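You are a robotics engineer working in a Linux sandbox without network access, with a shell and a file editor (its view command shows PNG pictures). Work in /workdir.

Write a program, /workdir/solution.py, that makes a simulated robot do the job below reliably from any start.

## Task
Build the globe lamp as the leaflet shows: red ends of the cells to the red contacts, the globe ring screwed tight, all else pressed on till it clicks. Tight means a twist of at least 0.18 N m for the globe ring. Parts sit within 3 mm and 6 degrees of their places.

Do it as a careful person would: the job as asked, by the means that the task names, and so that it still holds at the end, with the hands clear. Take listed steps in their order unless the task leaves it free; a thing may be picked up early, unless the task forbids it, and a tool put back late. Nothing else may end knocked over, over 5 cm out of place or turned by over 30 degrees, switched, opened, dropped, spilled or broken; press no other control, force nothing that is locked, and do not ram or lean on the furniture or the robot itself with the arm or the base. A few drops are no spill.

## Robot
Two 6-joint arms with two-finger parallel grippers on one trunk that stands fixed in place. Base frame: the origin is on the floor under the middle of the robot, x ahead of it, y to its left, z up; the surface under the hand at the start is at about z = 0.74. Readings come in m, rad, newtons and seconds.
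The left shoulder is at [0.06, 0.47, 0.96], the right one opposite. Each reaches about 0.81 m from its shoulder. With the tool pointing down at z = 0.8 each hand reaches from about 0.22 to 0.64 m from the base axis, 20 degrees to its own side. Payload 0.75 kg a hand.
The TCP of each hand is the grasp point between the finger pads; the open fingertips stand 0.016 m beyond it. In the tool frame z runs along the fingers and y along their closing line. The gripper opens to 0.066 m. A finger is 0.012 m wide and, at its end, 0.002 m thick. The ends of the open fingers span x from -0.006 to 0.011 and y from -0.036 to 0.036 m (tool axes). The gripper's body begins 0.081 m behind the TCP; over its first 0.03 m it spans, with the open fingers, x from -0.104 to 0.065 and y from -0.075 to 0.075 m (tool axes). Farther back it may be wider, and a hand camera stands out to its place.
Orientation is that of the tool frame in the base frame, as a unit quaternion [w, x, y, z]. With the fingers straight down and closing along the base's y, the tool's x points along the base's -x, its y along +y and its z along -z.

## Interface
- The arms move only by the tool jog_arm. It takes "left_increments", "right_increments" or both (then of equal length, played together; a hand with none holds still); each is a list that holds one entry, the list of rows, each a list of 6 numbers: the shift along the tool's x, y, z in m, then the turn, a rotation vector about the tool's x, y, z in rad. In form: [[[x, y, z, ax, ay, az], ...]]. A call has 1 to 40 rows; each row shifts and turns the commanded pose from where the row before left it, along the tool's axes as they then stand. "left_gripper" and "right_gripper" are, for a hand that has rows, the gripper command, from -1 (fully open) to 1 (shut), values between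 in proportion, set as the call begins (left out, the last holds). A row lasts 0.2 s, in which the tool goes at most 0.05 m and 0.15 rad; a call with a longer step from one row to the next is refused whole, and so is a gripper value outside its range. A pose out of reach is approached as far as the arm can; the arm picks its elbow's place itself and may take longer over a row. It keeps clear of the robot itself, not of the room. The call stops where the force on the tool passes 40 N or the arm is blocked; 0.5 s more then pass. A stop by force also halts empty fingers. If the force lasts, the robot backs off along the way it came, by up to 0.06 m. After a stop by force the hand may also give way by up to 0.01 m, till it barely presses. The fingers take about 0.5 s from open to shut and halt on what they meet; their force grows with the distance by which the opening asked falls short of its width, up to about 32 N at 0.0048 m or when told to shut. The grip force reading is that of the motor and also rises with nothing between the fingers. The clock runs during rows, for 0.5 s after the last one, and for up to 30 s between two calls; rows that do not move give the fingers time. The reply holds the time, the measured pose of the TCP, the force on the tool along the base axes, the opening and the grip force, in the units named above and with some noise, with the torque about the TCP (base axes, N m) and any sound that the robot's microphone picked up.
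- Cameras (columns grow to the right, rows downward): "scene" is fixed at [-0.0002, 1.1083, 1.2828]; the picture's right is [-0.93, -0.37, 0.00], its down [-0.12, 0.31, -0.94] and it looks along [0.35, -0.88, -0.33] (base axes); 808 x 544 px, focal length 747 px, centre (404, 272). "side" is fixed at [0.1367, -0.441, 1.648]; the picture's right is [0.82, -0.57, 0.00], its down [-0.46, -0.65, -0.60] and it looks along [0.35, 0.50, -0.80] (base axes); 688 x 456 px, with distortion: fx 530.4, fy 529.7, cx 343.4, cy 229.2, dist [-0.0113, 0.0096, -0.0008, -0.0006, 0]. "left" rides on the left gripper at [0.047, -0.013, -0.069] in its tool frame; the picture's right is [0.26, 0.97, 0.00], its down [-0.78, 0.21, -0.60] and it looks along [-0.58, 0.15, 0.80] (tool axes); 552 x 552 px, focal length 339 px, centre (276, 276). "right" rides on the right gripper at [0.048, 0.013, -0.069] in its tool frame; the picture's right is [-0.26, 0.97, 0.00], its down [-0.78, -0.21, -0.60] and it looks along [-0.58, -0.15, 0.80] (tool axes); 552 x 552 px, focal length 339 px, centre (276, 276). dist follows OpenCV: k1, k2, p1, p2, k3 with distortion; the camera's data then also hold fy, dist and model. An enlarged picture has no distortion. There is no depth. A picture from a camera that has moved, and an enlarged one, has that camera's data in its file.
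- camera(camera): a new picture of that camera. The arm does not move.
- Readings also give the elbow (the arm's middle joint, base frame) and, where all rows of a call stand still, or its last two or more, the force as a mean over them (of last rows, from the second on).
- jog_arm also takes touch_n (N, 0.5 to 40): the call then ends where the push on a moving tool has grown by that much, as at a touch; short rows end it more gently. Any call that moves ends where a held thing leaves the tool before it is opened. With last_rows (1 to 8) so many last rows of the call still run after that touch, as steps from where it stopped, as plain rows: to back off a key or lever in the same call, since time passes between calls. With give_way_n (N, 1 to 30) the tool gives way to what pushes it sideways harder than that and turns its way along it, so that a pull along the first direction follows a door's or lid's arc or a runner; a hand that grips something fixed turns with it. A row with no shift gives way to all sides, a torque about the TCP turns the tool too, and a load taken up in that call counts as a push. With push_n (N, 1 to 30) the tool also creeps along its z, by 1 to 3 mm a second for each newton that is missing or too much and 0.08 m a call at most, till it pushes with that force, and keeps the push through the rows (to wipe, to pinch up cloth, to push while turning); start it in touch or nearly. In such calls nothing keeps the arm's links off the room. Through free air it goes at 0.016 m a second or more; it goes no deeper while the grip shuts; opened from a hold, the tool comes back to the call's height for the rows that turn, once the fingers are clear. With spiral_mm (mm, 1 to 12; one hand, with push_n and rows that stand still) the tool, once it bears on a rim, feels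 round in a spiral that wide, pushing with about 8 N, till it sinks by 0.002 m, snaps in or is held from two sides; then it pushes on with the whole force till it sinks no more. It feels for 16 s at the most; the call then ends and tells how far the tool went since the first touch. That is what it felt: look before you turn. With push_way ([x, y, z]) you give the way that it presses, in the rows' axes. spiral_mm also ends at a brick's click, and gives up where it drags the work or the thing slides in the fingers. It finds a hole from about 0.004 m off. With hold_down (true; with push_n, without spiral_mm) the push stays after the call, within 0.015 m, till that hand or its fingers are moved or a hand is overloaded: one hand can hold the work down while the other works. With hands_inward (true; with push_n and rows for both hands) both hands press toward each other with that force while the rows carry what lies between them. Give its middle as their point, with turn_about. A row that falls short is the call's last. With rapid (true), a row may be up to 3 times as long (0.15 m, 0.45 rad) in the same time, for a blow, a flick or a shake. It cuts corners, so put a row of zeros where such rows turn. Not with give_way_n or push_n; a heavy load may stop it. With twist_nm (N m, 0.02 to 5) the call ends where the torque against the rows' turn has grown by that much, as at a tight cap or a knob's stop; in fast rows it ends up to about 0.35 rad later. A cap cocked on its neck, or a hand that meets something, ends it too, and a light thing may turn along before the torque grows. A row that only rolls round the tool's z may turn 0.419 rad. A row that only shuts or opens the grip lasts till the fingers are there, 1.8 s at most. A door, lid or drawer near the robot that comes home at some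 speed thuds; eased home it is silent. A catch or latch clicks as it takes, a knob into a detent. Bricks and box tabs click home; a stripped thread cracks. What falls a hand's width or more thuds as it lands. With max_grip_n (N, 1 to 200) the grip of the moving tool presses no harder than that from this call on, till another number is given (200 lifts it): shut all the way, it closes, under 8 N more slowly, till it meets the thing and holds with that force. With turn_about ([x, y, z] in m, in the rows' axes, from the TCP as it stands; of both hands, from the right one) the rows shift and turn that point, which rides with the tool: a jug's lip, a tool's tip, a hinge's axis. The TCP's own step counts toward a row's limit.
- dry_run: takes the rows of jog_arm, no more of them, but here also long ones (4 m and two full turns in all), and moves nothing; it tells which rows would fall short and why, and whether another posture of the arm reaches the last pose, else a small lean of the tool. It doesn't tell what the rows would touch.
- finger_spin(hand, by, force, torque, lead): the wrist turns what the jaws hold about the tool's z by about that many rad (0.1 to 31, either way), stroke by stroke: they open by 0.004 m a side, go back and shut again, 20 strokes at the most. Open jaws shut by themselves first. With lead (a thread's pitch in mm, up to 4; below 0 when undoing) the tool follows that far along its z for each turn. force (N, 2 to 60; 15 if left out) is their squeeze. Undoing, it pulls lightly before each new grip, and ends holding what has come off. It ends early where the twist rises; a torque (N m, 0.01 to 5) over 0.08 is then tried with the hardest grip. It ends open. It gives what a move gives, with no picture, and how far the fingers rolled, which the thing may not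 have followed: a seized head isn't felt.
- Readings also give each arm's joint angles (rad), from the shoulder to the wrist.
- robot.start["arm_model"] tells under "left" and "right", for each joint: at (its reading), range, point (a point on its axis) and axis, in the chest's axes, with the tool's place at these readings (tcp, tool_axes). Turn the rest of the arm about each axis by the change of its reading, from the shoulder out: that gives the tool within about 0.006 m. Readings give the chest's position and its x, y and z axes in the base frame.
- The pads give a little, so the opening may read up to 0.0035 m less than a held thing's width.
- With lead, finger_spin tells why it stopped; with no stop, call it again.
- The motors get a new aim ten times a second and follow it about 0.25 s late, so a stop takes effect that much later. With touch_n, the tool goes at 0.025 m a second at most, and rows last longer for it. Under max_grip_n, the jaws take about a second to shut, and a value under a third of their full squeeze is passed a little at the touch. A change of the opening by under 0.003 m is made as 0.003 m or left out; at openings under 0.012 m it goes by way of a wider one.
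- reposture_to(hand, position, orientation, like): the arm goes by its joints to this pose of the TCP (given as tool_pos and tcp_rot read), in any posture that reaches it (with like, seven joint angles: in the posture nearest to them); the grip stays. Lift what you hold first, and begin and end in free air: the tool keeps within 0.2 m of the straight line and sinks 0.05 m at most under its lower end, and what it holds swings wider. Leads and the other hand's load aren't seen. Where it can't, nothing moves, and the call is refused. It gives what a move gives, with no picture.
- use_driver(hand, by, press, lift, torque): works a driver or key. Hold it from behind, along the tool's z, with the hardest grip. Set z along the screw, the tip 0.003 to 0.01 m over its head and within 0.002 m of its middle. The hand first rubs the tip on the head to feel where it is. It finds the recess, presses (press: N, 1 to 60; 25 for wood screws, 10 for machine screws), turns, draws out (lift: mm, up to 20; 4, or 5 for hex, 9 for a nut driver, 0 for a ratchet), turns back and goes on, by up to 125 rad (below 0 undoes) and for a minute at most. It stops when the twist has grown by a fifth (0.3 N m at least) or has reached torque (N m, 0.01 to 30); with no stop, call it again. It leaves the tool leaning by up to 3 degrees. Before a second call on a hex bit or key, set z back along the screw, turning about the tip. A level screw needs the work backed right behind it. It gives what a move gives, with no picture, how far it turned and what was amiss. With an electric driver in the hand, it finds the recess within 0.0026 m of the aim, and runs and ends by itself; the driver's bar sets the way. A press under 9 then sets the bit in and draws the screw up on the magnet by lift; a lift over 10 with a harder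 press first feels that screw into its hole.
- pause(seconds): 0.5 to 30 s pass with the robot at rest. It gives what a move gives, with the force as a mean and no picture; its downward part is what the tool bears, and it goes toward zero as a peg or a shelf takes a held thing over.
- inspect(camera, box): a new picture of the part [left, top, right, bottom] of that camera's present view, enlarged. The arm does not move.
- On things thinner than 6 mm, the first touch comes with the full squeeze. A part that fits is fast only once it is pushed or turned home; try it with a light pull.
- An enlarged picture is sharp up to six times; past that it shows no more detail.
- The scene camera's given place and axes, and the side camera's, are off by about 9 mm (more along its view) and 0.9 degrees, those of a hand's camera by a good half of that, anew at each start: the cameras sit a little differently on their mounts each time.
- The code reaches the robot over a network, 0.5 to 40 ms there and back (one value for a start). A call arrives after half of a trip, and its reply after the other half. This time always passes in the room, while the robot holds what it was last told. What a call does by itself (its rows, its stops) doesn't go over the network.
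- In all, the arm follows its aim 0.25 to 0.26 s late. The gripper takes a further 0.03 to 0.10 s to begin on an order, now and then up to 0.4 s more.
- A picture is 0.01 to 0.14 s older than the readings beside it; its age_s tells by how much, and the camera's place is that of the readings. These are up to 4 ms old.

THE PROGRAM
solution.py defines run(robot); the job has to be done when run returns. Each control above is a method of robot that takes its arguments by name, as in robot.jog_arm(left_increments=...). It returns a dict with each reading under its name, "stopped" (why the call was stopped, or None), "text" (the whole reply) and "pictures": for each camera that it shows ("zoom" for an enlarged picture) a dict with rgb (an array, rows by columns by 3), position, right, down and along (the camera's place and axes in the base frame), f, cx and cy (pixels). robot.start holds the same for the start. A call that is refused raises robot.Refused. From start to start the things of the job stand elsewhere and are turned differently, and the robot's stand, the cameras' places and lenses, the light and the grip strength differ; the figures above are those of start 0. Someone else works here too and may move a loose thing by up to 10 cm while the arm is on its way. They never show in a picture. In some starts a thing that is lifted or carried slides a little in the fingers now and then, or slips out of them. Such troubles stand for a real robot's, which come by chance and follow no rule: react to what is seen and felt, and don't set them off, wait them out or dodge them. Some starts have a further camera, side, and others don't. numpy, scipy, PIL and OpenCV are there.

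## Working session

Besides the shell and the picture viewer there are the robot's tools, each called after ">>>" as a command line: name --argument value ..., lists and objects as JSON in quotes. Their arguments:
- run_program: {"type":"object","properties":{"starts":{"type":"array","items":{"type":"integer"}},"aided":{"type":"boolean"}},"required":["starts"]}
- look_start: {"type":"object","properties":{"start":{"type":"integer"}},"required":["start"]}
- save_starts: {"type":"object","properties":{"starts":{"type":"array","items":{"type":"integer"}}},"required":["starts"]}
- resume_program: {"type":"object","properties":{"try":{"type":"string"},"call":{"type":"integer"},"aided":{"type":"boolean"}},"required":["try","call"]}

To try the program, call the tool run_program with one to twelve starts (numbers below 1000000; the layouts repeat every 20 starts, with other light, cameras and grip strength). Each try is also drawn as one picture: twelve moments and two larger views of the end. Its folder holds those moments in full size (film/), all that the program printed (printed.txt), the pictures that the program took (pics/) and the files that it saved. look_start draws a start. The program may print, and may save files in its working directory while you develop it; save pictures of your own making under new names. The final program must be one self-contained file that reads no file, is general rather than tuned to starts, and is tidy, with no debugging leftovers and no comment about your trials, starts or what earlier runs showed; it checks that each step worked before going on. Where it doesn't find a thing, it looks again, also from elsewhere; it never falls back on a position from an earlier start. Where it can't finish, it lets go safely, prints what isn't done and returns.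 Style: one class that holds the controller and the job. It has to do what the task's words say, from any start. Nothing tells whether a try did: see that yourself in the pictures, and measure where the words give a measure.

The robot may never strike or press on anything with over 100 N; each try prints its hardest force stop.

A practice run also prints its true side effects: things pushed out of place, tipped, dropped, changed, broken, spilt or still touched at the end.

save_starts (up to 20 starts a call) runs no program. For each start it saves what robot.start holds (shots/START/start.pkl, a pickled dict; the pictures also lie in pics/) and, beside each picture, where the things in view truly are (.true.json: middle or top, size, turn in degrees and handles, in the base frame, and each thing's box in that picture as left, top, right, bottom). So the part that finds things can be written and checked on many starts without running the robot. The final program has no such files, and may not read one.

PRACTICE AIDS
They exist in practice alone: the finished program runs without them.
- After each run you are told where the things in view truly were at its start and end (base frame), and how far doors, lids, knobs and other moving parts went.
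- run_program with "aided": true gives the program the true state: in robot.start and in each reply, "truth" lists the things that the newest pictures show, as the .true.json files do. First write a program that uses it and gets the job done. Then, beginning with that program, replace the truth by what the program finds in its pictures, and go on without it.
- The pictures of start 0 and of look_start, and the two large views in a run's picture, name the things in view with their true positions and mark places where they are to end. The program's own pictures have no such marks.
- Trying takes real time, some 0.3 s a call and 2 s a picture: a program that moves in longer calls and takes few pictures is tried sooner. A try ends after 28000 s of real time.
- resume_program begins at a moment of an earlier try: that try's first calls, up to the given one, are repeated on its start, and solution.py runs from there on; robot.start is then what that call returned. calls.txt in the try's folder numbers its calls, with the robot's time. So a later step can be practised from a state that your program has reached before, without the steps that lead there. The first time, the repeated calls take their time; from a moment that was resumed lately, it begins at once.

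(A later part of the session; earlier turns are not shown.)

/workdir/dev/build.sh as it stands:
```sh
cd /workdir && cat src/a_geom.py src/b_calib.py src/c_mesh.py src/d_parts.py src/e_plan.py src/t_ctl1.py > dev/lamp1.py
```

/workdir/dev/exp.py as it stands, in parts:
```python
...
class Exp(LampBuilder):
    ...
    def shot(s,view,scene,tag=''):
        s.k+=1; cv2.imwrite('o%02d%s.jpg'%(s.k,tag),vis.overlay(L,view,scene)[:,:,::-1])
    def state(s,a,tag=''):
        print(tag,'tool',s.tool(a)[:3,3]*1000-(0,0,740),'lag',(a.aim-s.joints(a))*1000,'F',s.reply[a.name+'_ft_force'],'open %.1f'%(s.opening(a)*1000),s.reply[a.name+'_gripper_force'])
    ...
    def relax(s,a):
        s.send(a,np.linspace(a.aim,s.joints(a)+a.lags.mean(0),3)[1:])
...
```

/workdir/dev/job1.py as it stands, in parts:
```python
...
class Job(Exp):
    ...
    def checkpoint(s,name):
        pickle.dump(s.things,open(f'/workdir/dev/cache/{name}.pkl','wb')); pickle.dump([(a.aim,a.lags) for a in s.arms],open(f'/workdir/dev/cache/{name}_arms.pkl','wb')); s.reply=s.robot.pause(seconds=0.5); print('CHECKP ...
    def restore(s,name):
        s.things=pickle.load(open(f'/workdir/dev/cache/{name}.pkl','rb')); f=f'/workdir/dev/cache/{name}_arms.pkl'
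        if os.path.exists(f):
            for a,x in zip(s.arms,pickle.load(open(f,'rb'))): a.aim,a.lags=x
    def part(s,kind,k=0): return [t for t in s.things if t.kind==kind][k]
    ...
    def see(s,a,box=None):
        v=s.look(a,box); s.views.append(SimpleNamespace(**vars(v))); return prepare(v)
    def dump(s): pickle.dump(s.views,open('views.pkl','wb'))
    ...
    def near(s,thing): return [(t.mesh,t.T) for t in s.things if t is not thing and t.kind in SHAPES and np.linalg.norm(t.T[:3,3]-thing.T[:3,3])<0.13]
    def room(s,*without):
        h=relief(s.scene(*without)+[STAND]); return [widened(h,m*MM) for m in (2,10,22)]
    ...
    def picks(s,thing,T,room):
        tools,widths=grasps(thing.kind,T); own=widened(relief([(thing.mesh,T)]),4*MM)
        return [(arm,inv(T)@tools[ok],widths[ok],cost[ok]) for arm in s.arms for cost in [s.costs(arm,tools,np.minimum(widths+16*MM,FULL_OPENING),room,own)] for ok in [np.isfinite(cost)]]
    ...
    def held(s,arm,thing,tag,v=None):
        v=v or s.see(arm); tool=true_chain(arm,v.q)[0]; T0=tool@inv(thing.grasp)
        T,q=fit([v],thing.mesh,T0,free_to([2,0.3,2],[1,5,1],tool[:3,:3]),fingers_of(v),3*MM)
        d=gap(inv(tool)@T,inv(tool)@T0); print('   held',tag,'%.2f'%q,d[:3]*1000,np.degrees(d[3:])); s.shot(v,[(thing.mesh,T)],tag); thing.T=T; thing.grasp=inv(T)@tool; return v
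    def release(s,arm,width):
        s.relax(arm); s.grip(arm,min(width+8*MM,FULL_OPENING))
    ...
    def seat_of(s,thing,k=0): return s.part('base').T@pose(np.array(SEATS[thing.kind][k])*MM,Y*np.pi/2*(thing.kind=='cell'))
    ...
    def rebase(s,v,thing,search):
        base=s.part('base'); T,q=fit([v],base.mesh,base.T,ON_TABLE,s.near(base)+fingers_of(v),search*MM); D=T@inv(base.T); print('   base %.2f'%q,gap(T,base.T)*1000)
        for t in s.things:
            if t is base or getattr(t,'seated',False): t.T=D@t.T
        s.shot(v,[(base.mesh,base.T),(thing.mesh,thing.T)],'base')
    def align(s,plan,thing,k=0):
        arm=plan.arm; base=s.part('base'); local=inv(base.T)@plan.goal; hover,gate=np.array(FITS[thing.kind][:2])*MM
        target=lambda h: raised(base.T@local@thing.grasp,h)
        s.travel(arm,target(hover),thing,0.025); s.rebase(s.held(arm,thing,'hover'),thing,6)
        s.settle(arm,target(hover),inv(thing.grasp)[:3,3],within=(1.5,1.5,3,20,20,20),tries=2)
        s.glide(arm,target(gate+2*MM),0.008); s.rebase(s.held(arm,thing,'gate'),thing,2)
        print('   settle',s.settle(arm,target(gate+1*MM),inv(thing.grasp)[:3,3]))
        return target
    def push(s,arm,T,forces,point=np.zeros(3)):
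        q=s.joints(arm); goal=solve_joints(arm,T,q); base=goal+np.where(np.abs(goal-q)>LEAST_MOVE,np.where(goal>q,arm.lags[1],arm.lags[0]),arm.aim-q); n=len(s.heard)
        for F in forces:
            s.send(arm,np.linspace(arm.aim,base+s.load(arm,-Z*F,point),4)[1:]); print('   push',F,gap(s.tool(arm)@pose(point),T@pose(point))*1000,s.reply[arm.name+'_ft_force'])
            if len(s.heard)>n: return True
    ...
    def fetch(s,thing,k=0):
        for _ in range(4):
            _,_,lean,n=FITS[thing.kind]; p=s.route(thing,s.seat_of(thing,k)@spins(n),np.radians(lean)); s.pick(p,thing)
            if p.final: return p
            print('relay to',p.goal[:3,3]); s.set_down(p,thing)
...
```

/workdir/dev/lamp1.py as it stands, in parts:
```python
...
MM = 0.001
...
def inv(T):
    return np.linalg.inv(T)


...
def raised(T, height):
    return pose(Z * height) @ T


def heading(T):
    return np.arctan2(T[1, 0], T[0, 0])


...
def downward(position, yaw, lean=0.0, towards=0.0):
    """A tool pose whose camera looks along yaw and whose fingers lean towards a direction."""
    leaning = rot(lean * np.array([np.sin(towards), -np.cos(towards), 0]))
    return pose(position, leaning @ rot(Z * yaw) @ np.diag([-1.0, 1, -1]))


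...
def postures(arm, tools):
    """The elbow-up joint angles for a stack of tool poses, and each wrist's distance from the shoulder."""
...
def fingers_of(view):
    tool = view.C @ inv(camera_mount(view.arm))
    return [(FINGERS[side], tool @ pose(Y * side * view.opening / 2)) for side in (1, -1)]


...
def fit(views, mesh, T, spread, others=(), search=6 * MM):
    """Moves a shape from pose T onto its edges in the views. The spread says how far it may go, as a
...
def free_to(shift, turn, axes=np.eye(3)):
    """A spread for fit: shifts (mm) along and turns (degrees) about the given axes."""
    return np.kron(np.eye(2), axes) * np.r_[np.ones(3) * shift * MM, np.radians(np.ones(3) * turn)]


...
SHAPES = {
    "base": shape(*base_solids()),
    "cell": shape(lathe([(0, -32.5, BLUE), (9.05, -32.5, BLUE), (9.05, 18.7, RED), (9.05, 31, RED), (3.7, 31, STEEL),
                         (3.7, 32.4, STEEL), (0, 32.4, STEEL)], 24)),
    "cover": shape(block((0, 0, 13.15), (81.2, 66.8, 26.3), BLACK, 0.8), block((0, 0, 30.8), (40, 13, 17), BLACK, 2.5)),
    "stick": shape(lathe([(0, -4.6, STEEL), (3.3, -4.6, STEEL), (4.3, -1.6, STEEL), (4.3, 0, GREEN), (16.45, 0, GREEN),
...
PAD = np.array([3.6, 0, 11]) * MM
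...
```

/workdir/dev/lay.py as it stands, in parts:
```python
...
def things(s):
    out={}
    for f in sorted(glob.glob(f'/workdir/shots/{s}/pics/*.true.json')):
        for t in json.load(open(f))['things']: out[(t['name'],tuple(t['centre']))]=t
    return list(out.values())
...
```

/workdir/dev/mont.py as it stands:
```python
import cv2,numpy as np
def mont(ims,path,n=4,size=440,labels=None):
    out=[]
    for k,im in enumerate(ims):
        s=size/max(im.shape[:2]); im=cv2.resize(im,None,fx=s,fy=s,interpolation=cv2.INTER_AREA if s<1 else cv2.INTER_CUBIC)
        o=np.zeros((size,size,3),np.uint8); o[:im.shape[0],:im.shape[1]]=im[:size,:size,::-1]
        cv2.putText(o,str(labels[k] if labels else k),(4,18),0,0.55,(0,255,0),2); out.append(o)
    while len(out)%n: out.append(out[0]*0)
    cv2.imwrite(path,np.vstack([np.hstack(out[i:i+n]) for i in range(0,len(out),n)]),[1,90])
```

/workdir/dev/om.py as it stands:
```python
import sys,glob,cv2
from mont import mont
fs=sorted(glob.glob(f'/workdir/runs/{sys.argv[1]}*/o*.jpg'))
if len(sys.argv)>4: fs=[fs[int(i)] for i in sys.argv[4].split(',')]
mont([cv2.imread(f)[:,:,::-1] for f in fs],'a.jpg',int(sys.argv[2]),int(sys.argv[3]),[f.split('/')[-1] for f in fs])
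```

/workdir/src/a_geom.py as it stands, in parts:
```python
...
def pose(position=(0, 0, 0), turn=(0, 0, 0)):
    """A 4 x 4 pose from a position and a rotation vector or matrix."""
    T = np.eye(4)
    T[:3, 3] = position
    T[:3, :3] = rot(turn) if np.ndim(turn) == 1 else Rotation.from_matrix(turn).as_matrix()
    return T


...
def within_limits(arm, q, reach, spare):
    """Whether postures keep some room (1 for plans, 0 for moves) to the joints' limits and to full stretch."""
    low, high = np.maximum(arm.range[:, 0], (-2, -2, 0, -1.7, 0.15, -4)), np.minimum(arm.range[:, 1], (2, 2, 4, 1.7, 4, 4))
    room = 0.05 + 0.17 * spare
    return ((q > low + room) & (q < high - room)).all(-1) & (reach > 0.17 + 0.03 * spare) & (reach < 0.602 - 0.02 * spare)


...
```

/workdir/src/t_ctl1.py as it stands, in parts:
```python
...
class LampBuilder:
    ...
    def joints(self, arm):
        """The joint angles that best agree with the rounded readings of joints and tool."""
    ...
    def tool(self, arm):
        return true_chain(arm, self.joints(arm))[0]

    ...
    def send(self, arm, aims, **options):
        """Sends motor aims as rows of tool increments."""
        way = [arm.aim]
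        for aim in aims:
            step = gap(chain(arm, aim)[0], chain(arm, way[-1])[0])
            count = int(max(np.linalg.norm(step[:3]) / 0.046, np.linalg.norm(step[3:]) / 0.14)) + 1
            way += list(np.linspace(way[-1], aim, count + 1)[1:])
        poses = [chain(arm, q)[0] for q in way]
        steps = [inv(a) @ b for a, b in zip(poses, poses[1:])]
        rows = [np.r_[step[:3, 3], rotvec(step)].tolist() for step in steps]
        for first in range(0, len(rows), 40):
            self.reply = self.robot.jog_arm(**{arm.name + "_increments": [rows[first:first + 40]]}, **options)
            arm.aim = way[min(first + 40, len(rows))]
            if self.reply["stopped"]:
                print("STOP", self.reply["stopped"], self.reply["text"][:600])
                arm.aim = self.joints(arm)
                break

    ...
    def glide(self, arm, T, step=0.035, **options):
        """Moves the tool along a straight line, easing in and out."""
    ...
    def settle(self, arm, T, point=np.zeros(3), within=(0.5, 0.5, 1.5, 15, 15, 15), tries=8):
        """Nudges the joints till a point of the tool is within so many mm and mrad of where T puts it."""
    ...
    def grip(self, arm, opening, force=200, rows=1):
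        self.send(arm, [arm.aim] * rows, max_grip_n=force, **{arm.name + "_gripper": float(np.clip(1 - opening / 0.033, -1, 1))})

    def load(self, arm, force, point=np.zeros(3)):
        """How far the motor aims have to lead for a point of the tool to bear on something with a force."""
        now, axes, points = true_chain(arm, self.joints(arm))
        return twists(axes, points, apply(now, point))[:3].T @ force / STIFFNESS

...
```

```bash
cd /workdir && python3 - <<'E'
p='src/a_geom.py'; s=open(p).read()
s=s.replace('''    room = 0.05 + 0.17 * spare
''','''    room = 0.03 + np.array([0.15, 0.05, 0.15, 0.2, 0.12, 0.2]) * spare
''')
open(p,'w').write(s)
E
sh dev/build.sh; cd dev; cat > t7.py <<'E'
from job1 import *
import lay, shutil
np.set_printoptions(precision=2)
for S in range(20):
    st=pickle.load(open(f'/workdir/shots/{S}/start.pkl','rb'))
    class R: start=dict(st,truth=lay.things(S)); Refused=Exception; jog_arm=camera=inspect=pause=finger_spin=dry_run=None
    b=Job(R,7)
    for a in b.arms: a.errors*=0
    out=[]
    for t in b.things:
        if t.kind not in SHAPES: continue
        if t.kind=='stick':
            x=[x for x in lay.things(S) if x['name']=='light stick'][0]; t.T=t.T@pose((0,0,0.0162),Y*np.radians(100.6))@pose((0,0,-0.021)); tilt=x['tilt']
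        d=min(np.linalg.norm(t.T[:2,3]-a.shoulder[:2]) for a in b.arms)
        p=b.picks(t,t.T,b.room(t)); c=min([x[3].min() for x in p if len(x[3])]+[np.inf])
        out.append('%s %.2f:%.1f'%(t.kind[:3],d,c))
    print(S,tilt,' '.join(sorted(out)))
E
python3 t7.py
```

```text
0 87 bas 0.64:0.7 cel 0.48:inf cel 0.51:inf cov 0.52:0.0 glo 0.46:0.0 hat 0.37:0.0 rin 0.59:0.2 sti 0.56:inf
1 101 bas 0.67:0.5 cel 0.53:inf cel 0.54:inf cov 0.48:0.0 glo 0.57:0.1 hat 0.47:0.0 rin 0.67:0.8 sti 0.42:0.0
2 101 bas 0.50:0.0 cel 0.50:inf cel 0.54:inf cov 0.48:0.0 glo 0.45:0.0 hat 0.63:0.4 rin 0.41:0.0 sti 0.58:0.3
3 101 bas 0.38:0.0 cel 0.40:inf cel 0.44:inf cov 0.64:0.7 glo 0.64:0.5 hat 0.60:0.2 rin 0.52:0.0 sti 0.53:0.1
4 101 bas 0.65:0.3 cel 0.56:inf cel 0.60:inf cov 0.54:0.0 glo 0.41:0.0 hat 0.53:0.0 rin 0.57:0.1 sti 0.70:inf
5 101 bas 0.67:0.3 cel 0.47:inf cel 0.50:inf cov 0.54:0.1 glo 0.46:0.0 hat 0.40:0.0 rin 0.50:0.0 sti 0.57:0.2
6 101 bas 0.61:0.2 cel 0.49:inf cel 0.52:inf cov 0.55:0.1 glo 0.70:1.1 hat 0.57:0.1 rin 0.48:0.0 sti 0.70:1.2
7 101 bas 0.63:0.3 cel 0.45:inf cel 0.47:inf cov 0.56:0.1 glo 0.30:0.0 hat 0.37:0.0 rin 0.67:0.9 sti 0.52:0.1
8 101 bas 0.57:0.3 cel 0.45:inf cel 0.49:inf cov 0.61:0.3 glo 0.68:0.9 hat 0.51:0.0 rin 0.39:0.0 sti 0.61:0.2
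9 101 bas 0.58:0.4 cel 0.56:inf cel 0.60:inf cov 0.67:0.8 glo 0.50:0.0 hat 0.69:1.1 rin 0.28:0.0 sti 0.56:0.0
10 101 bas 0.60:0.1 cel 0.40:inf cel 0.44:inf cov 0.21:0.0 glo 0.42:0.0 hat 0.63:0.5 rin 0.69:1.0 sti 0.48:0.1
11 101 bas 0.52:0.1 cel 0.61:inf cel 0.64:inf cov 0.50:0.0 glo 0.52:0.0 hat 0.27:0.0 rin 0.39:0.0 sti 0.45:0.0
12 101 bas 0.57:0.1 cel 0.38:inf cel 0.43:inf cov 0.42:0.0 glo 0.66:0.7 hat 0.64:0.5 rin 0.46:0.0 sti 0.48:0.0
13 101 bas 0.65:0.4 cel 0.46:inf cel 0.50:inf cov 0.47:0.0 glo 0.59:0.2 hat 0.58:0.1 rin 0.43:0.0 sti 0.73:inf
14 101 bas 0.60:0.1 cel 0.49:inf cel 0.49:inf cov 0.59:0.3 glo 0.55:0.1 hat 0.45:0.0 rin 0.43:0.0 sti 0.31:0.0
15 101 bas 0.49:0.0 cel 0.35:inf cel 0.38:inf cov 0.39:0.0 glo 0.51:0.0 hat 0.70:1.2 rin 0.58:0.2 sti 0.69:inf
16 101 bas 0.61:0.1 cel 0.55:inf cel 0.60:inf cov 0.49:0.0 glo 0.52:0.0 hat 0.57:0.1 rin 0.37:0.0 sti 0.68:inf
17 101 bas 0.50:0.0 cel 0.60:inf cel 0.65:inf cov 0.54:0.0 glo 0.57:0.1 hat 0.32:0.0 rin 0.47:0.0 sti 0.45:0.0
18 101 bas 0.64:0.3 cel 0.49:inf cel 0.52:inf cov 0.59:0.3 glo 0.61:0.3 hat 0.49:0.0 rin 0.51:0.0 sti 0.55:0.1
19 101 bas 0.58:0.4 cel 0.48:inf cel 0.52:inf cov 0.63:0.5 glo 0.56:0.1 hat 0.46:0.0 rin 0.63:0.4 sti 0.45:0.0
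```

```bash
cd /workdir && cat > solution.py <<'E'
import sys; sys.path.insert(0,'/workdir/dev')
from job1 import *
def run(robot):
  b=Job(robot,7); b.restore('s7stick')
  try:
    l,r=b.arms; base=b.part('base')
    for kind in ('globe','ring'):
        t=b.part(kind); p=b.fetch(t); target=b.align(p,t); a=p.arm
        if kind=='ring':
            for h in (0.068,0.06,0.04,0.02,0.012): b.glide(a,target(h),0.004,free=False); print('   ring',h,gap(b.tool(a),target(h))*1000,b.reply[a.name+'_ft_force'])
            b.push(a,target(0.004),(0,3),inv(t.grasp)[:3,3])
        else:
            b.glide(a,target(0.002),0.002); print(b.settle(a,target(0.002),inv(t.grasp)[:3,3])); b.push(a,target(0),(0,5),inv(t.grasp)[:3,3])
        b.held(a,t,'pushed'); print((inv(base.T)@t.T)[:3,2:].T*1000)
        b.release(a,p.width); b.glide(a,raised(b.tool(a),0.10),0.015); t.seated=True; b.shot(b.see(a),[(t.mesh,t.T)])
        b.checkpoint('s7'+kind)
  finally: b.dump()
E
```

```text
(no output)
```

>>> resume_program --try "012_start7" --call 73 --aided true

```text
start 7: the program ran to its end; ended at 221 s after 78 calls; force stops 0; side effects: none; picture: runs/016_start7/film.png
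truly, at the start (base frame, m): lamp base middle [0.505, 0.023, 0.761], turned -95.0 degrees; lamp globe middle [0.332, 0.336, 0.78], turned 120.0 degrees; lamp cell middle [0.385, -0.163, 0.757], turned -105.0 degrees; lamp cell middle [0.428, -0.174, 0.757], turned -105.0 degrees; cell cover middle [0.525, -0.156, 0.759], turned -62.0 degrees; light stick middle [0.38, 0.039, 0.753], turned -8.0 degrees; globe ring middle [0.626, 0.106, 0.749], turned -16.0 degrees; lamp hat middle [0.326, 0.21, 0.756], turned 19.0 degrees; cell rest middle [0.405, -0.168, 0.746], turned -105.0 degrees; wooden ring middle [0.477, 0.191, 0.745], turned -95.0 degrees
truly, at the end (base frame, m): lamp base middle [0.476, 0.304, 0.761], turned -15.0 degrees; lamp globe middle [0.428, 0.317, 0.817], turned 138.0 degrees; lamp cell middle [0.385, -0.163, 0.757], turned -105.0 degrees; lamp cell middle [0.428, -0.174, 0.757], turned -105.0 degrees; cell cover middle [0.525, -0.156, 0.759], turned -62.0 degrees; light stick middle [0.428, 0.318, 0.791], turned -96.0 degrees; globe ring middle [0.428, 0.317, 0.785], turned 32.0 degrees; lamp hat middle [0.326, 0.21, 0.756], turned 19.0 degrees; wooden ring middle [0.477, 0.191, 0.745], turned -95.0 degrees; cell rest middle [0.405, -0.168, 0.746], turned -105.0 degrees
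  1. ]
   held gate 0.83 [-0.2  0.  -0.2] [ 0.2 -0.1  0.1]
   base 1.00 [-0.1  0.2  0.  -0.1 -0.   0.2]
   settle (7, array([-0.5,  0.2,  0.7,  2.5,  4.6,  4.3]))
(1, array([ 0.3,  0.1,  1.2,  3. , -2.3, -1.8]))
   push 0 [ 0.1 -0.1  0.8 -2.3  0.3  7.2] [-7.0, 3.5, 9.8]
   push 5 [ 0.7 -0.8  0.6 -2.3 -3.7  6.9] [1.8, -0.1, 15.4]
   held pushed 0.91 [ 0.2 -0.1  0. ] [-0.   0.2 -0.1]
[[  -1.9    0.9 1000. ]
 [ -49.2   -0.5   37.7]]
CHECKPOINT s7globe call 33
plan left cost 3.44 lean at goal 32
route time 0.7536165714263916
ring 0.64 [628.3 106.9 740. ] lean 32
ring 0.59 [628.4 106.9 740.2] lean 32
(0, array([-0.3, -0.4,  0.2, -0.4,  2.2,  1.1]))
shut tool [626.8 108.6  20.5] lag [ -0.   29.2  -1.8 -14.9 -10.2  13.3] F [-21.2, 14.6, 5.5] open 57.2 29.3
   held on table 0.56 [-0.3 -0.3  0.3] [ 0.  -0.1  0.2]
lifted tool [623.1 110.6  38.4] lag [ -0.4 -23.8  11.2  -5.5 -13.3   1.7] F [5.0, -3.5, -8.7] open 57.2 28.6
   held lifted 0.88 [ 0.1  0.2 -0.4] [ 0.2  0.1 -0.1]
relay to [0.4 0.1 0.7]
   held over spot 1.00 [-0.  -0.   0.2] [-0.  -0.1 -0. ]
down tool [383.1  73.   24.1] lag [-0.6 31.5 -6.1 15.1 -9.3 -9.5] F [-6.8, 12.5, 5.0] open 57.2 28.4
set down 0.53 [  0.5  -1.6   0.4   0.2  -0.7 -19.2]
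plan left cost 0.61 lean at goal 0
ring 0.43 [385.   73.6 740.3] lean 0
ring 0.40 [385.1  73.7 740.4] lean 0
(0, array([-0.2,  0.1, -0.8,  3.1, -0.8, -8.5]))
shut tool [387.9  71.4  19.9] lag [ -1.5  30.1   9.6   9.1  -7.5 -10.2] F [0.4, -0.5, 5.7] open 57.6 28.9
   held on table 0.32 [-0.1 -0.1  0.2] [ 0.1 -0.9  0. ]
lifted tool [388.1  70.8  48.2] lag [ -1.5 -12.7  -3.1   9.    0.1  -6.1] F [0.9, -2.4, -8.4] open 57.6 29.1
   held lifted 0.80 [-0.2  0.   0.1] [-0.2  0.6  0.1]
   held hover 0.85 [ 0. -0.  0.] [-0.1  0.1 -0.1]
   base 0.47 [-0.1 -0.2 -0.  -0.  -0.1 -0.5]
   held gate 0.78 [-0.1  0.   0.1] [-0.  -0.2  0.4]
   base 0.96 [ 0.2 -0.4  0.2 -0.1 -0.7  0. ]
   settle (0, array([ 0.2, -0.1, -1.3,  6.2,  2. ,  8.5]))
   ring 0.068 [ 0.7  0.3  0.2  1.8 -1.5  1. ] [2.3, -0.7, 5.7]
   ring 0.06 [-1.4 -2.3  0.2 -7.5  0.3  2.5] [2.5, -0.9, 5.7]
   ring 0.04 [-0.3 -0.   0.6 -0.2 -3.7  3.7] [3.3, -0.8, 5.0]
   ring 0.02 [-0.3 -1.4  0.3 -6.9  2.1  3.8] [0.7, -1.6, 5.1]
   ring 0.012 [ 0.   0.2  1.1 -0.3  0.5  4. ] [3.1, -1.1, 4.6]
   push 0 [-1.  -1.   0.8 -0.7  2.4 -6.9] [2.2, -0.3, 5.5]
   push 3 [-1.  -1.1 -0.4 -2.1 -1.3 -7.1] [7.6, -3.4, 10.5]
   held pushed 0.40 [-2.1  0.1 -1.6] [-0.3 -5.3  0.1]
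[[-95.2  -3.6 995.5]
 [-48.5  -1.3  38.1]]
CHECKPOINT s7ring call 78
```

```bash
cd /workdir/dev && ls ../runs/016*/o*.jpg | wc -l; python3 om.py 016 4 420 9,10,11,14,15,17,20,21,23,24,25,26 2>&1 | tail -1; ls ../runs/016*/o*.jpg | xargs -n1 -d'\n' basename | tr '\n' ' '
```

```text
26
IndexError: list index out of range
o01globe.jpg o02globe.jpg o03on table.jpg o04lifted.jpg o05hover.jpg o06base.jpg o07gate.jpg o08base.jpg o09pushed.jpg o10.jpg o11ring.jpg o12ring.jpg o13on table.jpg o14lifted.jpg o15over spot.jpg o16down.jpg o17ring.jpg o18ring.jpg o19on table.jpg o20lifted.jpg o21hover.jpg o22base.jpg o23gate.jpg o24base.jpg o25pushed.jpg o26.jpg 
```

```bash
cd /workdir/dev && python3 om.py 016 3 520 10,17,19,22,24,25
```

```text
(no output)
```

View /workdir/dev/a.jpg

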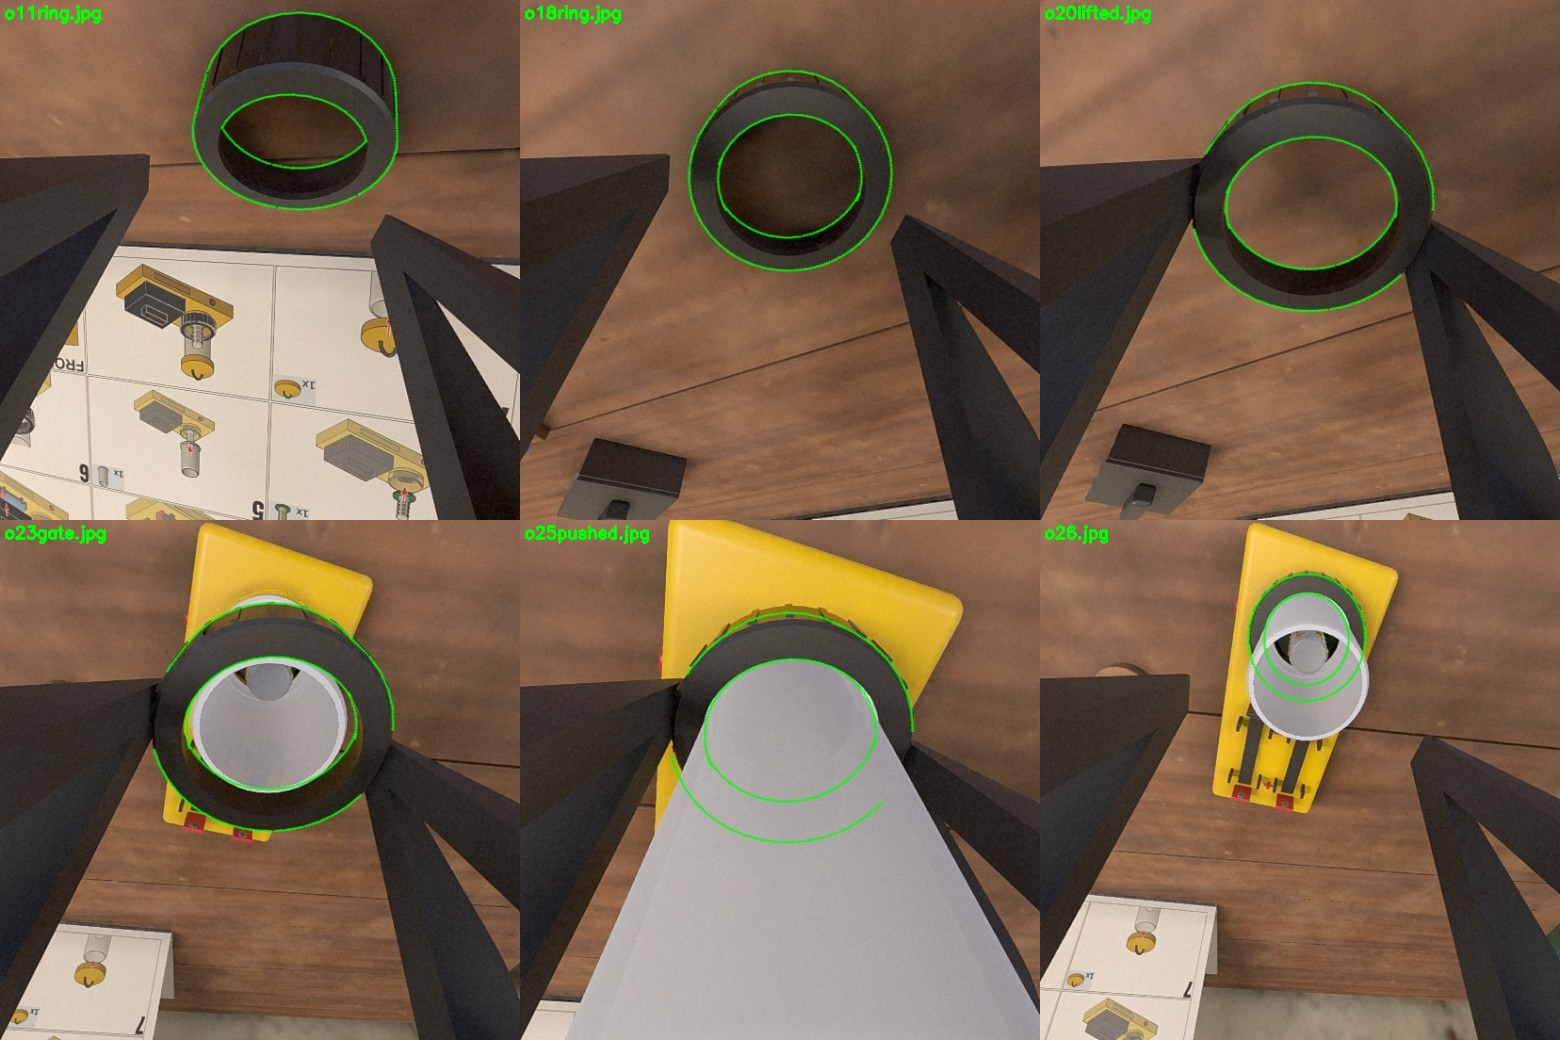

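```bash
cd /workdir && cat > solution.py <<'E'
import sys; sys.path.insert(0,'/workdir/dev')
from job1 import *
def run(robot):
  b=Job(robot,7); b.restore('s7ring')
  try:
    l,r=b.arms; base=b.part('base'); t=b.part('ring'); t.T=raised(b.seat_of(t),0.0033); a=l
    b.grip(a,0.066)
    b.rebase(b.see(a),t,3)
    now=b.tool(a); yaw=heading(now)+np.pi
    T=downward(t.T[:3,3]+Z*0.0195,yaw); print(postures(a,T))
    b.glide(a,raised(T,0.08),0.01); b.glide(a,T,0.008); print(b.settle(a,T,PAD*(0,0,1)))
    for k in range(3):
        b.reply=b.robot.finger_spin(hand='left',by=8,force=15,torque=0.25,lead=2); print(b.reply['text'][:900]); b.state(a,'spun')
        a.aim=b.joints(a)+a.lags.mean(0)
        v=b.see(a); b.rebase(v,t,5)
        T1,q=fit([v],t.mesh,t.T,free_to([1,1,3],[3,3,1]),b.near(t)+fingers_of(v),2*MM); print(q,(inv(base.T)@T1)[:3,2:].T*1000)
  finally: b.dump()
E
```

```text
(no output)
```

>>> resume_program --try "016_start7" --call 151 --aided true

```text
start 7: the program ran to its end; ended at 334 s after 11 calls; force stops 0; side effects: none; picture: runs/017_start7/film.png
truly, at the start (base frame, m): lamp base middle [0.505, 0.023, 0.761], turned -95.0 degrees; lamp globe middle [0.332, 0.336, 0.78], turned 120.0 degrees; lamp cell middle [0.385, -0.163, 0.757], turned -105.0 degrees; lamp cell middle [0.428, -0.174, 0.757], turned -105.0 degrees; cell cover middle [0.525, -0.156, 0.759], turned -62.0 degrees; light stick middle [0.38, 0.039, 0.753], turned -8.0 degrees; globe ring middle [0.626, 0.106, 0.749], turned -16.0 degrees; lamp hat middle [0.326, 0.21, 0.756], turned 19.0 degrees; cell rest middle [0.405, -0.168, 0.746], turned -105.0 degrees; wooden ring middle [0.477, 0.191, 0.745], turned -95.0 degrees
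truly, at the end (base frame, m): lamp base middle [0.479, 0.304, 0.761], turned -16.0 degrees; lamp globe middle [0.431, 0.318, 0.817], turned 0.0 degrees; lamp cell middle [0.385, -0.163, 0.757], turned -105.0 degrees; lamp cell middle [0.428, -0.174, 0.757], turned -105.0 degrees; cell cover middle [0.525, -0.156, 0.759], turned -62.0 degrees; light stick middle [0.431, 0.318, 0.791], turned -97.0 degrees; globe ring middle [0.431, 0.318, 0.784], turned 151.0 degrees; lamp hat middle [0.326, 0.21, 0.756], turned 19.0 degrees; wooden ring middle [0.477, 0.191, 0.745], turned -95.0 degrees; cell rest middle [0.405, -0.168, 0.746], turned -105.0 degrees
ne
fingers rolled: 2.793
strokes: 2
spun tool [432.9 317.2  68.1] lag [ -10.6   55.3   34.7    3.9  -66.2 2232.1] F [-2.2, 1.1, 2.6] open 65.9 0.1
   base 0.86 [-3.2  0.4  0.3  0.7  0.6 -7.6]
0.8726114649681529 [[  3.   11.  999.9]
 [-50.1   0.2  35.9]]
   [8 finger_spin] {'fingers rolled': 0.0, 'strokes': 0}
clock: 269.0
left_tool_pos: [0.4307, 0.3162, 0.8082]
left_tcp_rot: [-0.025, 0.957, 0.288, 0.008]
left_ft_force: [4.8, -0.9, 3.3]
left_mean force: [4.95, -1.64, 4.17]
left_ft_torque: [0.18, 0.34, 0.02]
left_opening: 0.0475
left_gripper_force: 12.5
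left_joint angles: [0.417, 0.436, 0.0, 1.859, -0.063, 0.866, -2.1]
left_elbow: [0.225, 0.3968, 1.2069]
right_tool_pos: [0.2647, -0.4986, 1.0016]
right_tcp_rot: [-0.008, 0.0, 1.0, 0.012]
right_ft_force: [-0.1, 0.6, -0.5]
right_mean force: [0.29, 0.22, -0.29]
right_ft_torque: [-0.05, 0.01, 0.03]
right_opening: 0.0659
right_gripper_force: 0.1
right_joint angles: [-0.159, -0.476, 0.0, 2.224, 0.021, 1.415, -0.162]
right_elbow: [-0.024, -0.457, 1.2541]
chest position: [-0.0, 0.0, 0.96]
chest axes: [[1.0, 0.0, 0.0001], [0.0, 1.0, 0.0], [-0.0001, 0.0, 1.0]]
fingers rolled: 0.0
strokes: 0
stopped: the jaws are shut, and hold nothing
spun tool [432.1 318.   68.6] lag [  1.1  17.6  -0.9 -14.5  -8.7  11.6] F [4.8, -0.9, 3.3] open 47.5 12.5
   base 0.86 [-0.6  0.4  0.3  0.8  0.6 -5.1]
0.936 [[  2.2  15.3 999.9]
 [-50.    0.2  36.2]]
   [10 finger_spin] {'fingers rolled': 2.409, 'strokes': 4}
clock: 333.7
left_tool_pos: [0.4354, 0.3149, 0.7958]
left_tcp_rot: [-0.038, 0.979, -0.201, -0.013]
left_ft_force: [-0.5, -0.2, 4.4]
left_mean force: [-0.37, 0.17, 4.13]
left_ft_torque: [-0.07, -0.16, 0.01]
left_opening: 0.0659
left_gripper_force: 0.0
left_joint angles: [0.426, 0.487, 0.0, 1.824, -0.089, 0.874, -3.061]
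left_elbow: [0.236, 0.3899, 1.1971]
right_tool_pos: [0.2647, -0.4986, 1.0016]
right_tcp_rot: [-0.008, 0.0, 1.0, 0.012]
right_ft_force: [-0.1, 0.6, 0.2]
right_mean force: [0.27, 0.18, -0.16]
right_ft_torque: [-0.07, 0.02, -0.03]
right_opening: 0.0659
right_gripper_force: 0.0
right_joint angles: [-0.159, -0.476, 0.0, 2.224, 0.021, 1.415, -0.162]
right_elbow: [-0.024, -0.457, 1.2541]
chest position: [0.0001, 0.0, 0.96]
chest axes: [[1.0, 0.0, 0.0], [0.0, 1.0, 0.0], [0.0, 0.0, 1.0]]
fingers rolled: 2.409
strokes: 4
spun tool [436.6 316.8  56. ] lag [ -9.4 -34.2  34.7  13.5 -10.5 970.9] F [-0.5, -0.2, 4.4] open 65.9 0.0
   base 0.97 [ 6.9 -1.7 -0.3  0.5 -0.3 -8. ]
0.6223776223776224 [[  0.2  15.2 999.9]
 [-50.2   0.   35.4]]
```

```bash
cd /workdir && grep -v -e '^right_' -e '^chest' -e elbow runs/017_start7/printed.txt | head -30; cat runs/017_start7/calls.txt | tail -12
```

```text
   base 0.97 [-0.4 -0.8  0.1 -0.1 -0.4  9.3]
(array([ 0.4,  0.4,  1.9, -0. ,  0.8,  0.1]), np.float64(0.40170224831148205))
(1, array([-0.2,  0.2,  0.9,  0.1,  2.6,  6. ]))
   [6 finger_spin] {'fingers rolled': 2.793, 'strokes': 2}
clock: 258.2
left_tool_pos: [0.4315, 0.3153, 0.8078]
left_tcp_rot: [-0.023, 0.957, 0.288, 0.01]
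left_ft_force: [-2.2, 1.1, 2.6]
left_ft_torque: [0.08, -0.1, 0.01]
left_opening: 0.0659
left_gripper_force: 0.1
left_joint angles: [0.419, 0.438, 0.0, 1.859, -0.065, 0.86, -2.098]
stopped: the force on the tool changed by as much as was asked; the commanded pose is now the measured one
fingers rolled: 2.793
strokes: 2
spun tool [432.9 317.2  68.1] lag [ -10.6   55.3   34.7    3.9  -66.2 2232.1] F [-2.2, 1.1, 2.6] open 65.9 0.1
   base 0.86 [-3.2  0.4  0.3  0.7  0.6 -7.6]
0.8726114649681529 [[  3.   11.  999.9]
 [-50.1   0.2  35.9]]
   [8 finger_spin] {'fingers rolled': 0.0, 'strokes': 0}
clock: 269.0
left_tool_pos: [0.4307, 0.3162, 0.8082]
left_tcp_rot: [-0.025, 0.957, 0.288, 0.008]
left_ft_force: [4.8, -0.9, 3.3]
left_mean force: [4.95, -1.64, 4.17]
left_ft_torque: [0.18, 0.34, 0.02]
left_opening: 0.0475
left_gripper_force: 12.5
left_joint angles: [0.417, 0.436, 0.0, 1.859, -0.063, 0.866, -2.1]
fingers rolled: 0.0
151 220.9 s pause
152 221.6 s jog_arm
153 221.6 s camera
154 224.9 s jog_arm
155 228.4 s jog_arm
156 229.3 s jog_arm
157 258.2 s finger_spin
158 258.2 s camera
159 269.0 s finger_spin
160 269.0 s camera
161 333.7 s finger_spin
162 333.7 s camera
```

```bash
cd /workdir && cat > solution.py <<'E'
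import sys; sys.path.insert(0,'/workdir/dev')
from job1 import *
def run(robot):
  b=Job(robot,7); b.restore('s7ring')
  try:
    l,r=b.arms; base=b.part('base'); t=b.part('ring'); t.T=raised(b.seat_of(t),0.0033); a=l
    b.grip(a,0.066)
    b.rebase(b.see(a),t,3)
    def look():
        v=b.see(a); b.rebase(v,t,5)
        T1,q=fit([v],t.mesh,t.T,free_to([1,1,3],[3,3,1]),b.near(t)+fingers_of(v),2*MM); print('ring %.2f'%q,(inv(base.T)@T1)[:3,2:].T*1000,'base yaw %.1f'%np.degrees(heading(base.T))); t.T=T1
    def spot(q7):
        T=downward(t.T[:3,3]+Z*0.0195,0); q,_=postures(a,T); return T@pose(turn=Z*(q[5]-q7)*a.side)
    b.glide(a,raised(spot(2.7),0.08),0.02)
    for k in range(4):
        T=spot(2.7); b.glide(a,T,0.035); print(b.joints(a),b.settle(a,T,PAD*(0,0,1)))
        b.grip(a,0,20,3); b.state(a,'shut')
        b.send(a,np.linspace(a.aim,a.aim+b.load(a,-Z*8),3)[1:]); b.state(a,'loaded')
        tight=False
        for i in range(9):
            b.send(a,np.linspace(a.aim,a.aim-np.eye(6)[5]*0.6,7)[1:],twist_nm=0.15)
            tq=(b.joints(a)-a.aim)[5]*10.4; print('   q7 %.2f torque %.3f'%(b.joints(a)[5],tq),b.reply['left_ft_torque'],b.reply['left_ft_force'],b.tool(a)[:3,3]*1000)
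            if b.reply['stopped'] or tq>0.15: tight=True; break
        look()
        if tight: break
        b.relax(a); b.grip(a,0.066); look()
    b.checkpoint('s7snug')
  finally: b.dump()
E
sed -i 's/print("STOP", self.reply\["stopped"\], self.reply\["text"\]\[:600\])/print("STOP", self.reply["stopped"])/' src/t_ctl1.py; sh dev/build.sh
```

```text
(no output)
```

>>> resume_program --try "016_start7" --call 151 --aided true

```text
start 7: the program ran to its end; ended at 379 s after 82 calls; force stops 0; side effects: lamp led rest was pushed out of place; picture: runs/018_start7/film.png
truly, at the start (base frame, m): lamp base middle [0.505, 0.023, 0.761], turned -95.0 degrees; lamp globe middle [0.332, 0.336, 0.78], turned 120.0 degrees; lamp cell middle [0.385, -0.163, 0.757], turned -105.0 degrees; lamp cell middle [0.428, -0.174, 0.757], turned -105.0 degrees; cell cover middle [0.525, -0.156, 0.759], turned -62.0 degrees; light stick middle [0.38, 0.039, 0.753], turned -8.0 degrees; globe ring middle [0.626, 0.106, 0.749], turned -16.0 degrees; lamp hat middle [0.326, 0.21, 0.756], turned 19.0 degrees; cell rest middle [0.405, -0.168, 0.746], turned -105.0 degrees; wooden ring middle [0.477, 0.191, 0.745], turned -95.0 degrees
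truly, at the end (base frame, m): lamp base middle [0.373, 0.31, 0.761], turned -169.0 degrees; lamp globe middle [0.422, 0.319, 0.817], turned -17.0 degrees; lamp cell middle [0.385, -0.163, 0.757], turned -105.0 degrees; lamp cell middle [0.428, -0.174, 0.757], turned -105.0 degrees; cell cover middle [0.525, -0.156, 0.759], turned -62.0 degrees; light stick middle [0.423, 0.318, 0.791], turned 110.0 degrees; globe ring middle [0.423, 0.319, 0.779], turned -124.0 degrees; lamp hat middle [0.275, 0.227, 0.756], turned 30.0 degrees; wooden ring middle [0.414, 0.15, 0.745], turned -57.0 degrees; cell rest middle [0.405, -0.168, 0.746], turned -105.0 degrees
 2.7] (3, array([-0.4, -0.3, -0.5,  0. , -3. , -0.6]))
shut tool [428.8 317.5  53.6] lag [-4.2 -1.2 -3.4 -5.5  0.5  2. ] F [8.7, -5.6, -1.9] open 58.0 17.2
loaded tool [429.  317.6  53.6] lag [-2.5 10.8  4.2 -9.3  0.4  6.9] F [8.7, -3.3, -0.2] open 58.0 17.4
   q7 2.11 torque 0.050 [0.09, -0.09, 0.0] [5.8, -2.8, 0.5] [428.4 318.2 793.6]
   q7 1.50 torque -0.051 [0.18, 0.18, 0.04] [9.3, -3.8, 0.7] [427.5 317.7 793.4]
   q7 0.91 torque 0.063 [0.0, 0.27, 0.08] [6.2, -1.9, 0.1] [427.3 317.9 793.2]
   q7 0.31 torque 0.033 [0.18, 0.27, 0.11] [7.2, -3.8, 0.6] [427.7 318.  793.2]
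   q7 -0.30 torque -0.001 [0.23, 0.04, -0.03] [5.7, -3.3, 0.6] [427.3 317.8 793.2]
   q7 -0.90 torque 0.008 [0.13, -0.18, 0.11] [2.2, 0.2, 0.3] [427.3 318.4 792.9]
   q7 -1.49 torque 0.042 [0.17, 0.17, 0.0] [6.0, -2.2, 0.0] [427.4 318.2 793. ]
   q7 -2.10 torque -0.031 [0.16, 0.19, 0.03] [8.3, -4.1, 0.4] [427.3 317.8 792.9]
   q7 -2.70 torque 0.009 [0.11, -0.01, -0.04] [2.0, -2.2, 0.5] [426.5 317.7 792.8]
   base 0.02 [  0.6   0.4   0.   -0.    0.  -64.6]
ring 0.23 [[-24.6 -41.9 998.8]
 [-50.4   0.3  37.5]] base yaw -21.6
   base 0.02 [ -0.8  -1.    0.    0.   -0.  -34.9]
ring 0.69 [[ 64.   -5.6 997.9]
 [-51.5  -3.3  32.5]] base yaw -23.6
[ 0.4  0.4  1.9 -0.1  0.8  2.7] (1, array([ 0.3, -0.4, -0.2,  2.7,  3.9, -0.1]))
shut tool [426.3 318.4  51.5] lag [-5.6  2.2  1.9 -3.3 -4.3 -4.3] F [4.3, -2.1, -0.5] open 57.2 17.3
loaded tool [426.3 318.4  51.3] lag [-5.  14.9  6.7 -5.4  0.9 -2.3] F [8.0, -3.7, 0.2] open 57.2 17.0
   q7 2.11 torque 0.097 [0.0, 0.44, 0.05] [9.0, -4.4, 0.6] [425.5 318.9 791. ]
   q7 1.50 torque 0.089 [-0.09, -0.1, 0.08] [4.9, -1.6, -0.3] [424.9 319.3 790.9]
   q7 0.90 torque 0.067 [0.17, 0.34, 0.03] [10.0, -3.7, 0.1] [425.  319.2 790.6]
   q7 0.30 torque 0.044 [0.0, -0.07, 0.0] [4.2, -1.3, 0.1] [424.9 319.4 790.6]
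   q7 -0.30 torque 0.044 [-0.14, -0.09, 0.01] [2.0, -1.5, -0.3] [424.8 319.2 790.6]
   q7 -0.90 torque 0.056 [-0.16, -0.28, 0.04] [-2.6, 1.5, 1.1] [423.8 319.8 790.6]
   q7 -1.49 torque 0.107 [0.12, 0.3, 0.04] [5.5, -2.2, 0.2] [423.7 319.5 790.6]
   q7 -2.10 torque 0.045 [-0.02, -0.17, 0.06] [2.6, -1.4, 0.0] [424.  319.2 790.5]
   q7 -2.69 torque 0.134 [0.06, 0.27, 0.17] [5.0, -2.4, 1.2] [424.1 319.6 790.6]
   base 0.00 [  0.8   3.8  -0.   -0.    0.  -78.4]
ring 0.58 [[ 45.3  -4.5 999. ]
 [-52.2  -5.1  41.1]] base yaw -28.1
   base 0.08 [ 0.1 -1.3  0.1 -0.   0.1  1.7]
ring 0.68 [[106.7  16.4 994.2]
 [-53.2  -5.2  40.9]] base yaw -28.0
CHECKPOINT s7snug call 82
```

```bash
cd /workdir && cat runs/018*/printed.txt
```

```text
   base 0.97 [-0.4 -0.8  0.1 -0.1 -0.4  9.3]
[ 0.4  0.5  1.9 -0.   0.8  2.7] (3, array([-0.1,  0.2, -0.2, -0.5,  5.2, -5.3]))
shut tool [431.1 317.   54.6] lag [  1.3  37.4   1.8 -21.1   0.1  14.2] F [-0.4, 0.5, 4.6] open 56.9 17.2
loaded tool [431.  317.   54.5] lag [  0.6  49.2   9.4 -19.1   0.6  12.2] F [3.0, -2.0, 10.8] open 56.9 17.3
   q7 2.12 torque -0.075 [-0.18, -0.07, 0.03] [1.4, -0.5, 14.7] [430.1 316.6 794.3]
   q7 1.52 torque -0.095 [-0.3, -0.15, 0.11] [0.3, -1.2, 13.4] [429.4 316.8 794. ]
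   q7 0.92 torque -0.064 [-0.26, -0.32, 0.08] [-3.5, 1.4, 13.0] [428.9 317.3 793.9]
   q7 0.32 torque -0.035 [-0.01, 0.48, 0.16] [0.8, 0.0, 15.6] [429.  318.1 793.5]
   q7 -0.28 torque -0.084 [0.13, 0.35, 0.04] [2.4, -0.5, 14.5] [428.9 318.7 793.1]
   q7 -0.88 torque -0.002 [-0.21, 0.03, 0.13] [-2.1, 2.2, 10.5] [429.6 319.1 792.9]
   q7 -1.47 torque 0.009 [-0.04, 0.26, 0.16] [-1.1, 2.0, 9.5] [430.2 319.4 793. ]
   q7 -2.08 torque 0.007 [-0.24, -0.08, 0.08] [1.0, 1.6, 6.6] [430.3 318.8 792.7]
   q7 -2.67 torque 0.018 [-0.18, 0.16, 0.04] [2.7, 0.4, 9.4] [430.5 318.2 792.7]
   base 0.81 [-0.9  0.3 -0.   0.  -0.1  6.6]
ring 0.77 [[  4.8  12.3 999.9]
 [-49.9  -0.   35.8]] base yaw -14.0
   base 0.77 [-0.1  0.1 -0.1  0.   0.1  2. ]
ring 0.84 [[  5.4  16.3 999.9]
 [-50.    0.   35.7]] base yaw -13.9
[ 0.4  0.5  1.9 -0.   0.8  2.7] (3, array([-0.2, -0.5, -0.2, -7.5,  5. ,  0.5]))
shut tool [429.2 317.   54.4] lag [ -1.6  -0.2  -0.  -15.6  -5.   11.8] F [6.7, -2.6, -0.6] open 57.6 16.8
loaded tool [429.5 316.9  54.3] lag [ -1.6  11.8   7.3 -15.6  -2.9  11.8] F [9.6, -4.4, 0.4] open 57.6 17.0
   q7 2.11 torque -0.049 [0.01, 0.12, 0.01] [6.9, -4.5, 0.2] [429.1 316.7 794.2]
   q7 1.51 torque -0.036 [-0.07, -0.1, 0.03] [9.3, -5.0, -0.3] [428.7 316.6 793.9]
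   q7 0.91 torque -0.037 [-0.11, -0.22, 0.02] [2.5, -1.7, 0.1] [428.8 317.1 793.9]
   q7 0.31 torque -0.067 [-0.05, -0.21, 0.01] [2.6, -2.0, 0.8] [429.  317.6 794. ]
   q7 -0.28 torque -0.014 [-0.1, -0.24, 0.06] [4.6, -1.8, -0.3] [428.9 318.3 793.9]
   q7 -0.88 torque 0.015 [-0.14, -0.23, 0.04] [1.6, 0.1, -0.1] [428.7 318.3 793.8]
   q7 -1.48 torque 0.036 [-0.08, -0.26, 0.04] [1.8, -0.3, 0.6] [428.5 318.4 793.7]
   q7 -2.08 torque 0.013 [-0.09, -0.27, 0.05] [1.7, 0.6, -0.1] [428.3 318.1 793.7]
   q7 -2.69 torque -0.049 [-0.07, -0.29, 0.05] [-0.3, 0.0, -0.7] [428.1 318.2 793.7]
   base 0.40 [ -1.5  -4.3  -0.    0.    0.  -60.9]
ring 0.73 [[-10.3  12.9 999.9]
 [-51.2   1.   34.8]] base yaw -17.4
   base 0.39 [-1.8 -0.2  0.   0.   0.  -8.1]
ring 0.85 [[  7.8   9.5 999.9]
 [-48.5   1.1  34.2]] base yaw -17.9
[ 0.4  0.5  1.9 -0.   0.8  2.7] (3, array([-0.4, -0.3, -0.5,  0. , -3. , -0.6]))
shut tool [428.8 317.5  53.6] lag [-4.2 -1.2 -3.4 -5.5  0.5  2. ] F [8.7, -5.6, -1.9] open 58.0 17.2
loaded tool [429.  317.6  53.6] lag [-2.5 10.8  4.2 -9.3  0.4  6.9] F [8.7, -3.3, -0.2] open 58.0 17.4
   q7 2.11 torque 0.050 [0.09, -0.09, 0.0] [5.8, -2.8, 0.5] [428.4 318.2 793.6]
   q7 1.50 torque -0.051 [0.18, 0.18, 0.04] [9.3, -3.8, 0.7] [427.5 317.7 793.4]
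   q7 0.91 torque 0.063 [0.0, 0.27, 0.08] [6.2, -1.9, 0.1] [427.3 317.9 793.2]
   q7 0.31 torque 0.033 [0.18, 0.27, 0.11] [7.2, -3.8, 0.6] [427.7 318.  793.2]
   q7 -0.30 torque -0.001 [0.23, 0.04, -0.03] [5.7, -3.3, 0.6] [427.3 317.8 793.2]
   q7 -0.90 torque 0.008 [0.13, -0.18, 0.11] [2.2, 0.2, 0.3] [427.3 318.4 792.9]
   q7 -1.49 torque 0.042 [0.17, 0.17, 0.0] [6.0, -2.2, 0.0] [427.4 318.2 793. ]
   q7 -2.10 torque -0.031 [0.16, 0.19, 0.03] [8.3, -4.1, 0.4] [427.3 317.8 792.9]
   q7 -2.70 torque 0.009 [0.11, -0.01, -0.04] [2.0, -2.2, 0.5] [426.5 317.7 792.8]
   base 0.02 [  0.6   0.4   0.   -0.    0.  -64.6]
ring 0.23 [[-24.6 -41.9 998.8]
 [-50.4   0.3  37.5]] base yaw -21.6
   base 0.02 [ -0.8  -1.    0.    0.   -0.  -34.9]
ring 0.69 [[ 64.   -5.6 997.9]
 [-51.5  -3.3  32.5]] base yaw -23.6
[ 0.4  0.4  1.9 -0.1  0.8  2.7] (1, array([ 0.3, -0.4, -0.2,  2.7,  3.9, -0.1]))
shut tool [426.3 318.4  51.5] lag [-5.6  2.2  1.9 -3.3 -4.3 -4.3] F [4.3, -2.1, -0.5] open 57.2 17.3
loaded tool [426.3 318.4  51.3] lag [-5.  14.9  6.7 -5.4  0.9 -2.3] F [8.0, -3.7, 0.2] open 57.2 17.0
   q7 2.11 torque 0.097 [0.0, 0.44, 0.05] [9.0, -4.4, 0.6] [425.5 318.9 791. ]
   q7 1.50 torque 0.089 [-0.09, -0.1, 0.08] [4.9, -1.6, -0.3] [424.9 319.3 790.9]
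   q7 0.90 torque 0.067 [0.17, 0.34, 0.03] [10.0, -3.7, 0.1] [425.  319.2 790.6]
   q7 0.30 torque 0.044 [0.0, -0.07, 0.0] [4.2, -1.3, 0.1] [424.9 319.4 790.6]
   q7 -0.30 torque 0.044 [-0.14, -0.09, 0.01] [2.0, -1.5, -0.3] [424.8 319.2 790.6]
   q7 -0.90 torque 0.056 [-0.16, -0.28, 0.04] [-2.6, 1.5, 1.1] [423.8 319.8 790.6]
   q7 -1.49 torque 0.107 [0.12, 0.3, 0.04] [5.5, -2.2, 0.2] [423.7 319.5 790.6]
   q7 -2.10 torque 0.045 [-0.02, -0.17, 0.06] [2.6, -1.4, 0.0] [424.  319.2 790.5]
   q7 -2.69 torque 0.134 [0.06, 0.27, 0.17] [5.0, -2.4, 1.2] [424.1 319.6 790.6]
   base 0.00 [  0.8   3.8  -0.   -0.    0.  -78.4]
ring 0.58 [[ 45.3  -4.5 999. ]
 [-52.2  -5.1  41.1]] base yaw -28.1
   base 0.08 [ 0.1 -1.3  0.1 -0.   0.1  1.7]
ring 0.68 [[106.7  16.4 994.2]
 [-53.2  -5.2  40.9]] base yaw -28.0
CHECKPOINT s7snug call 82
```

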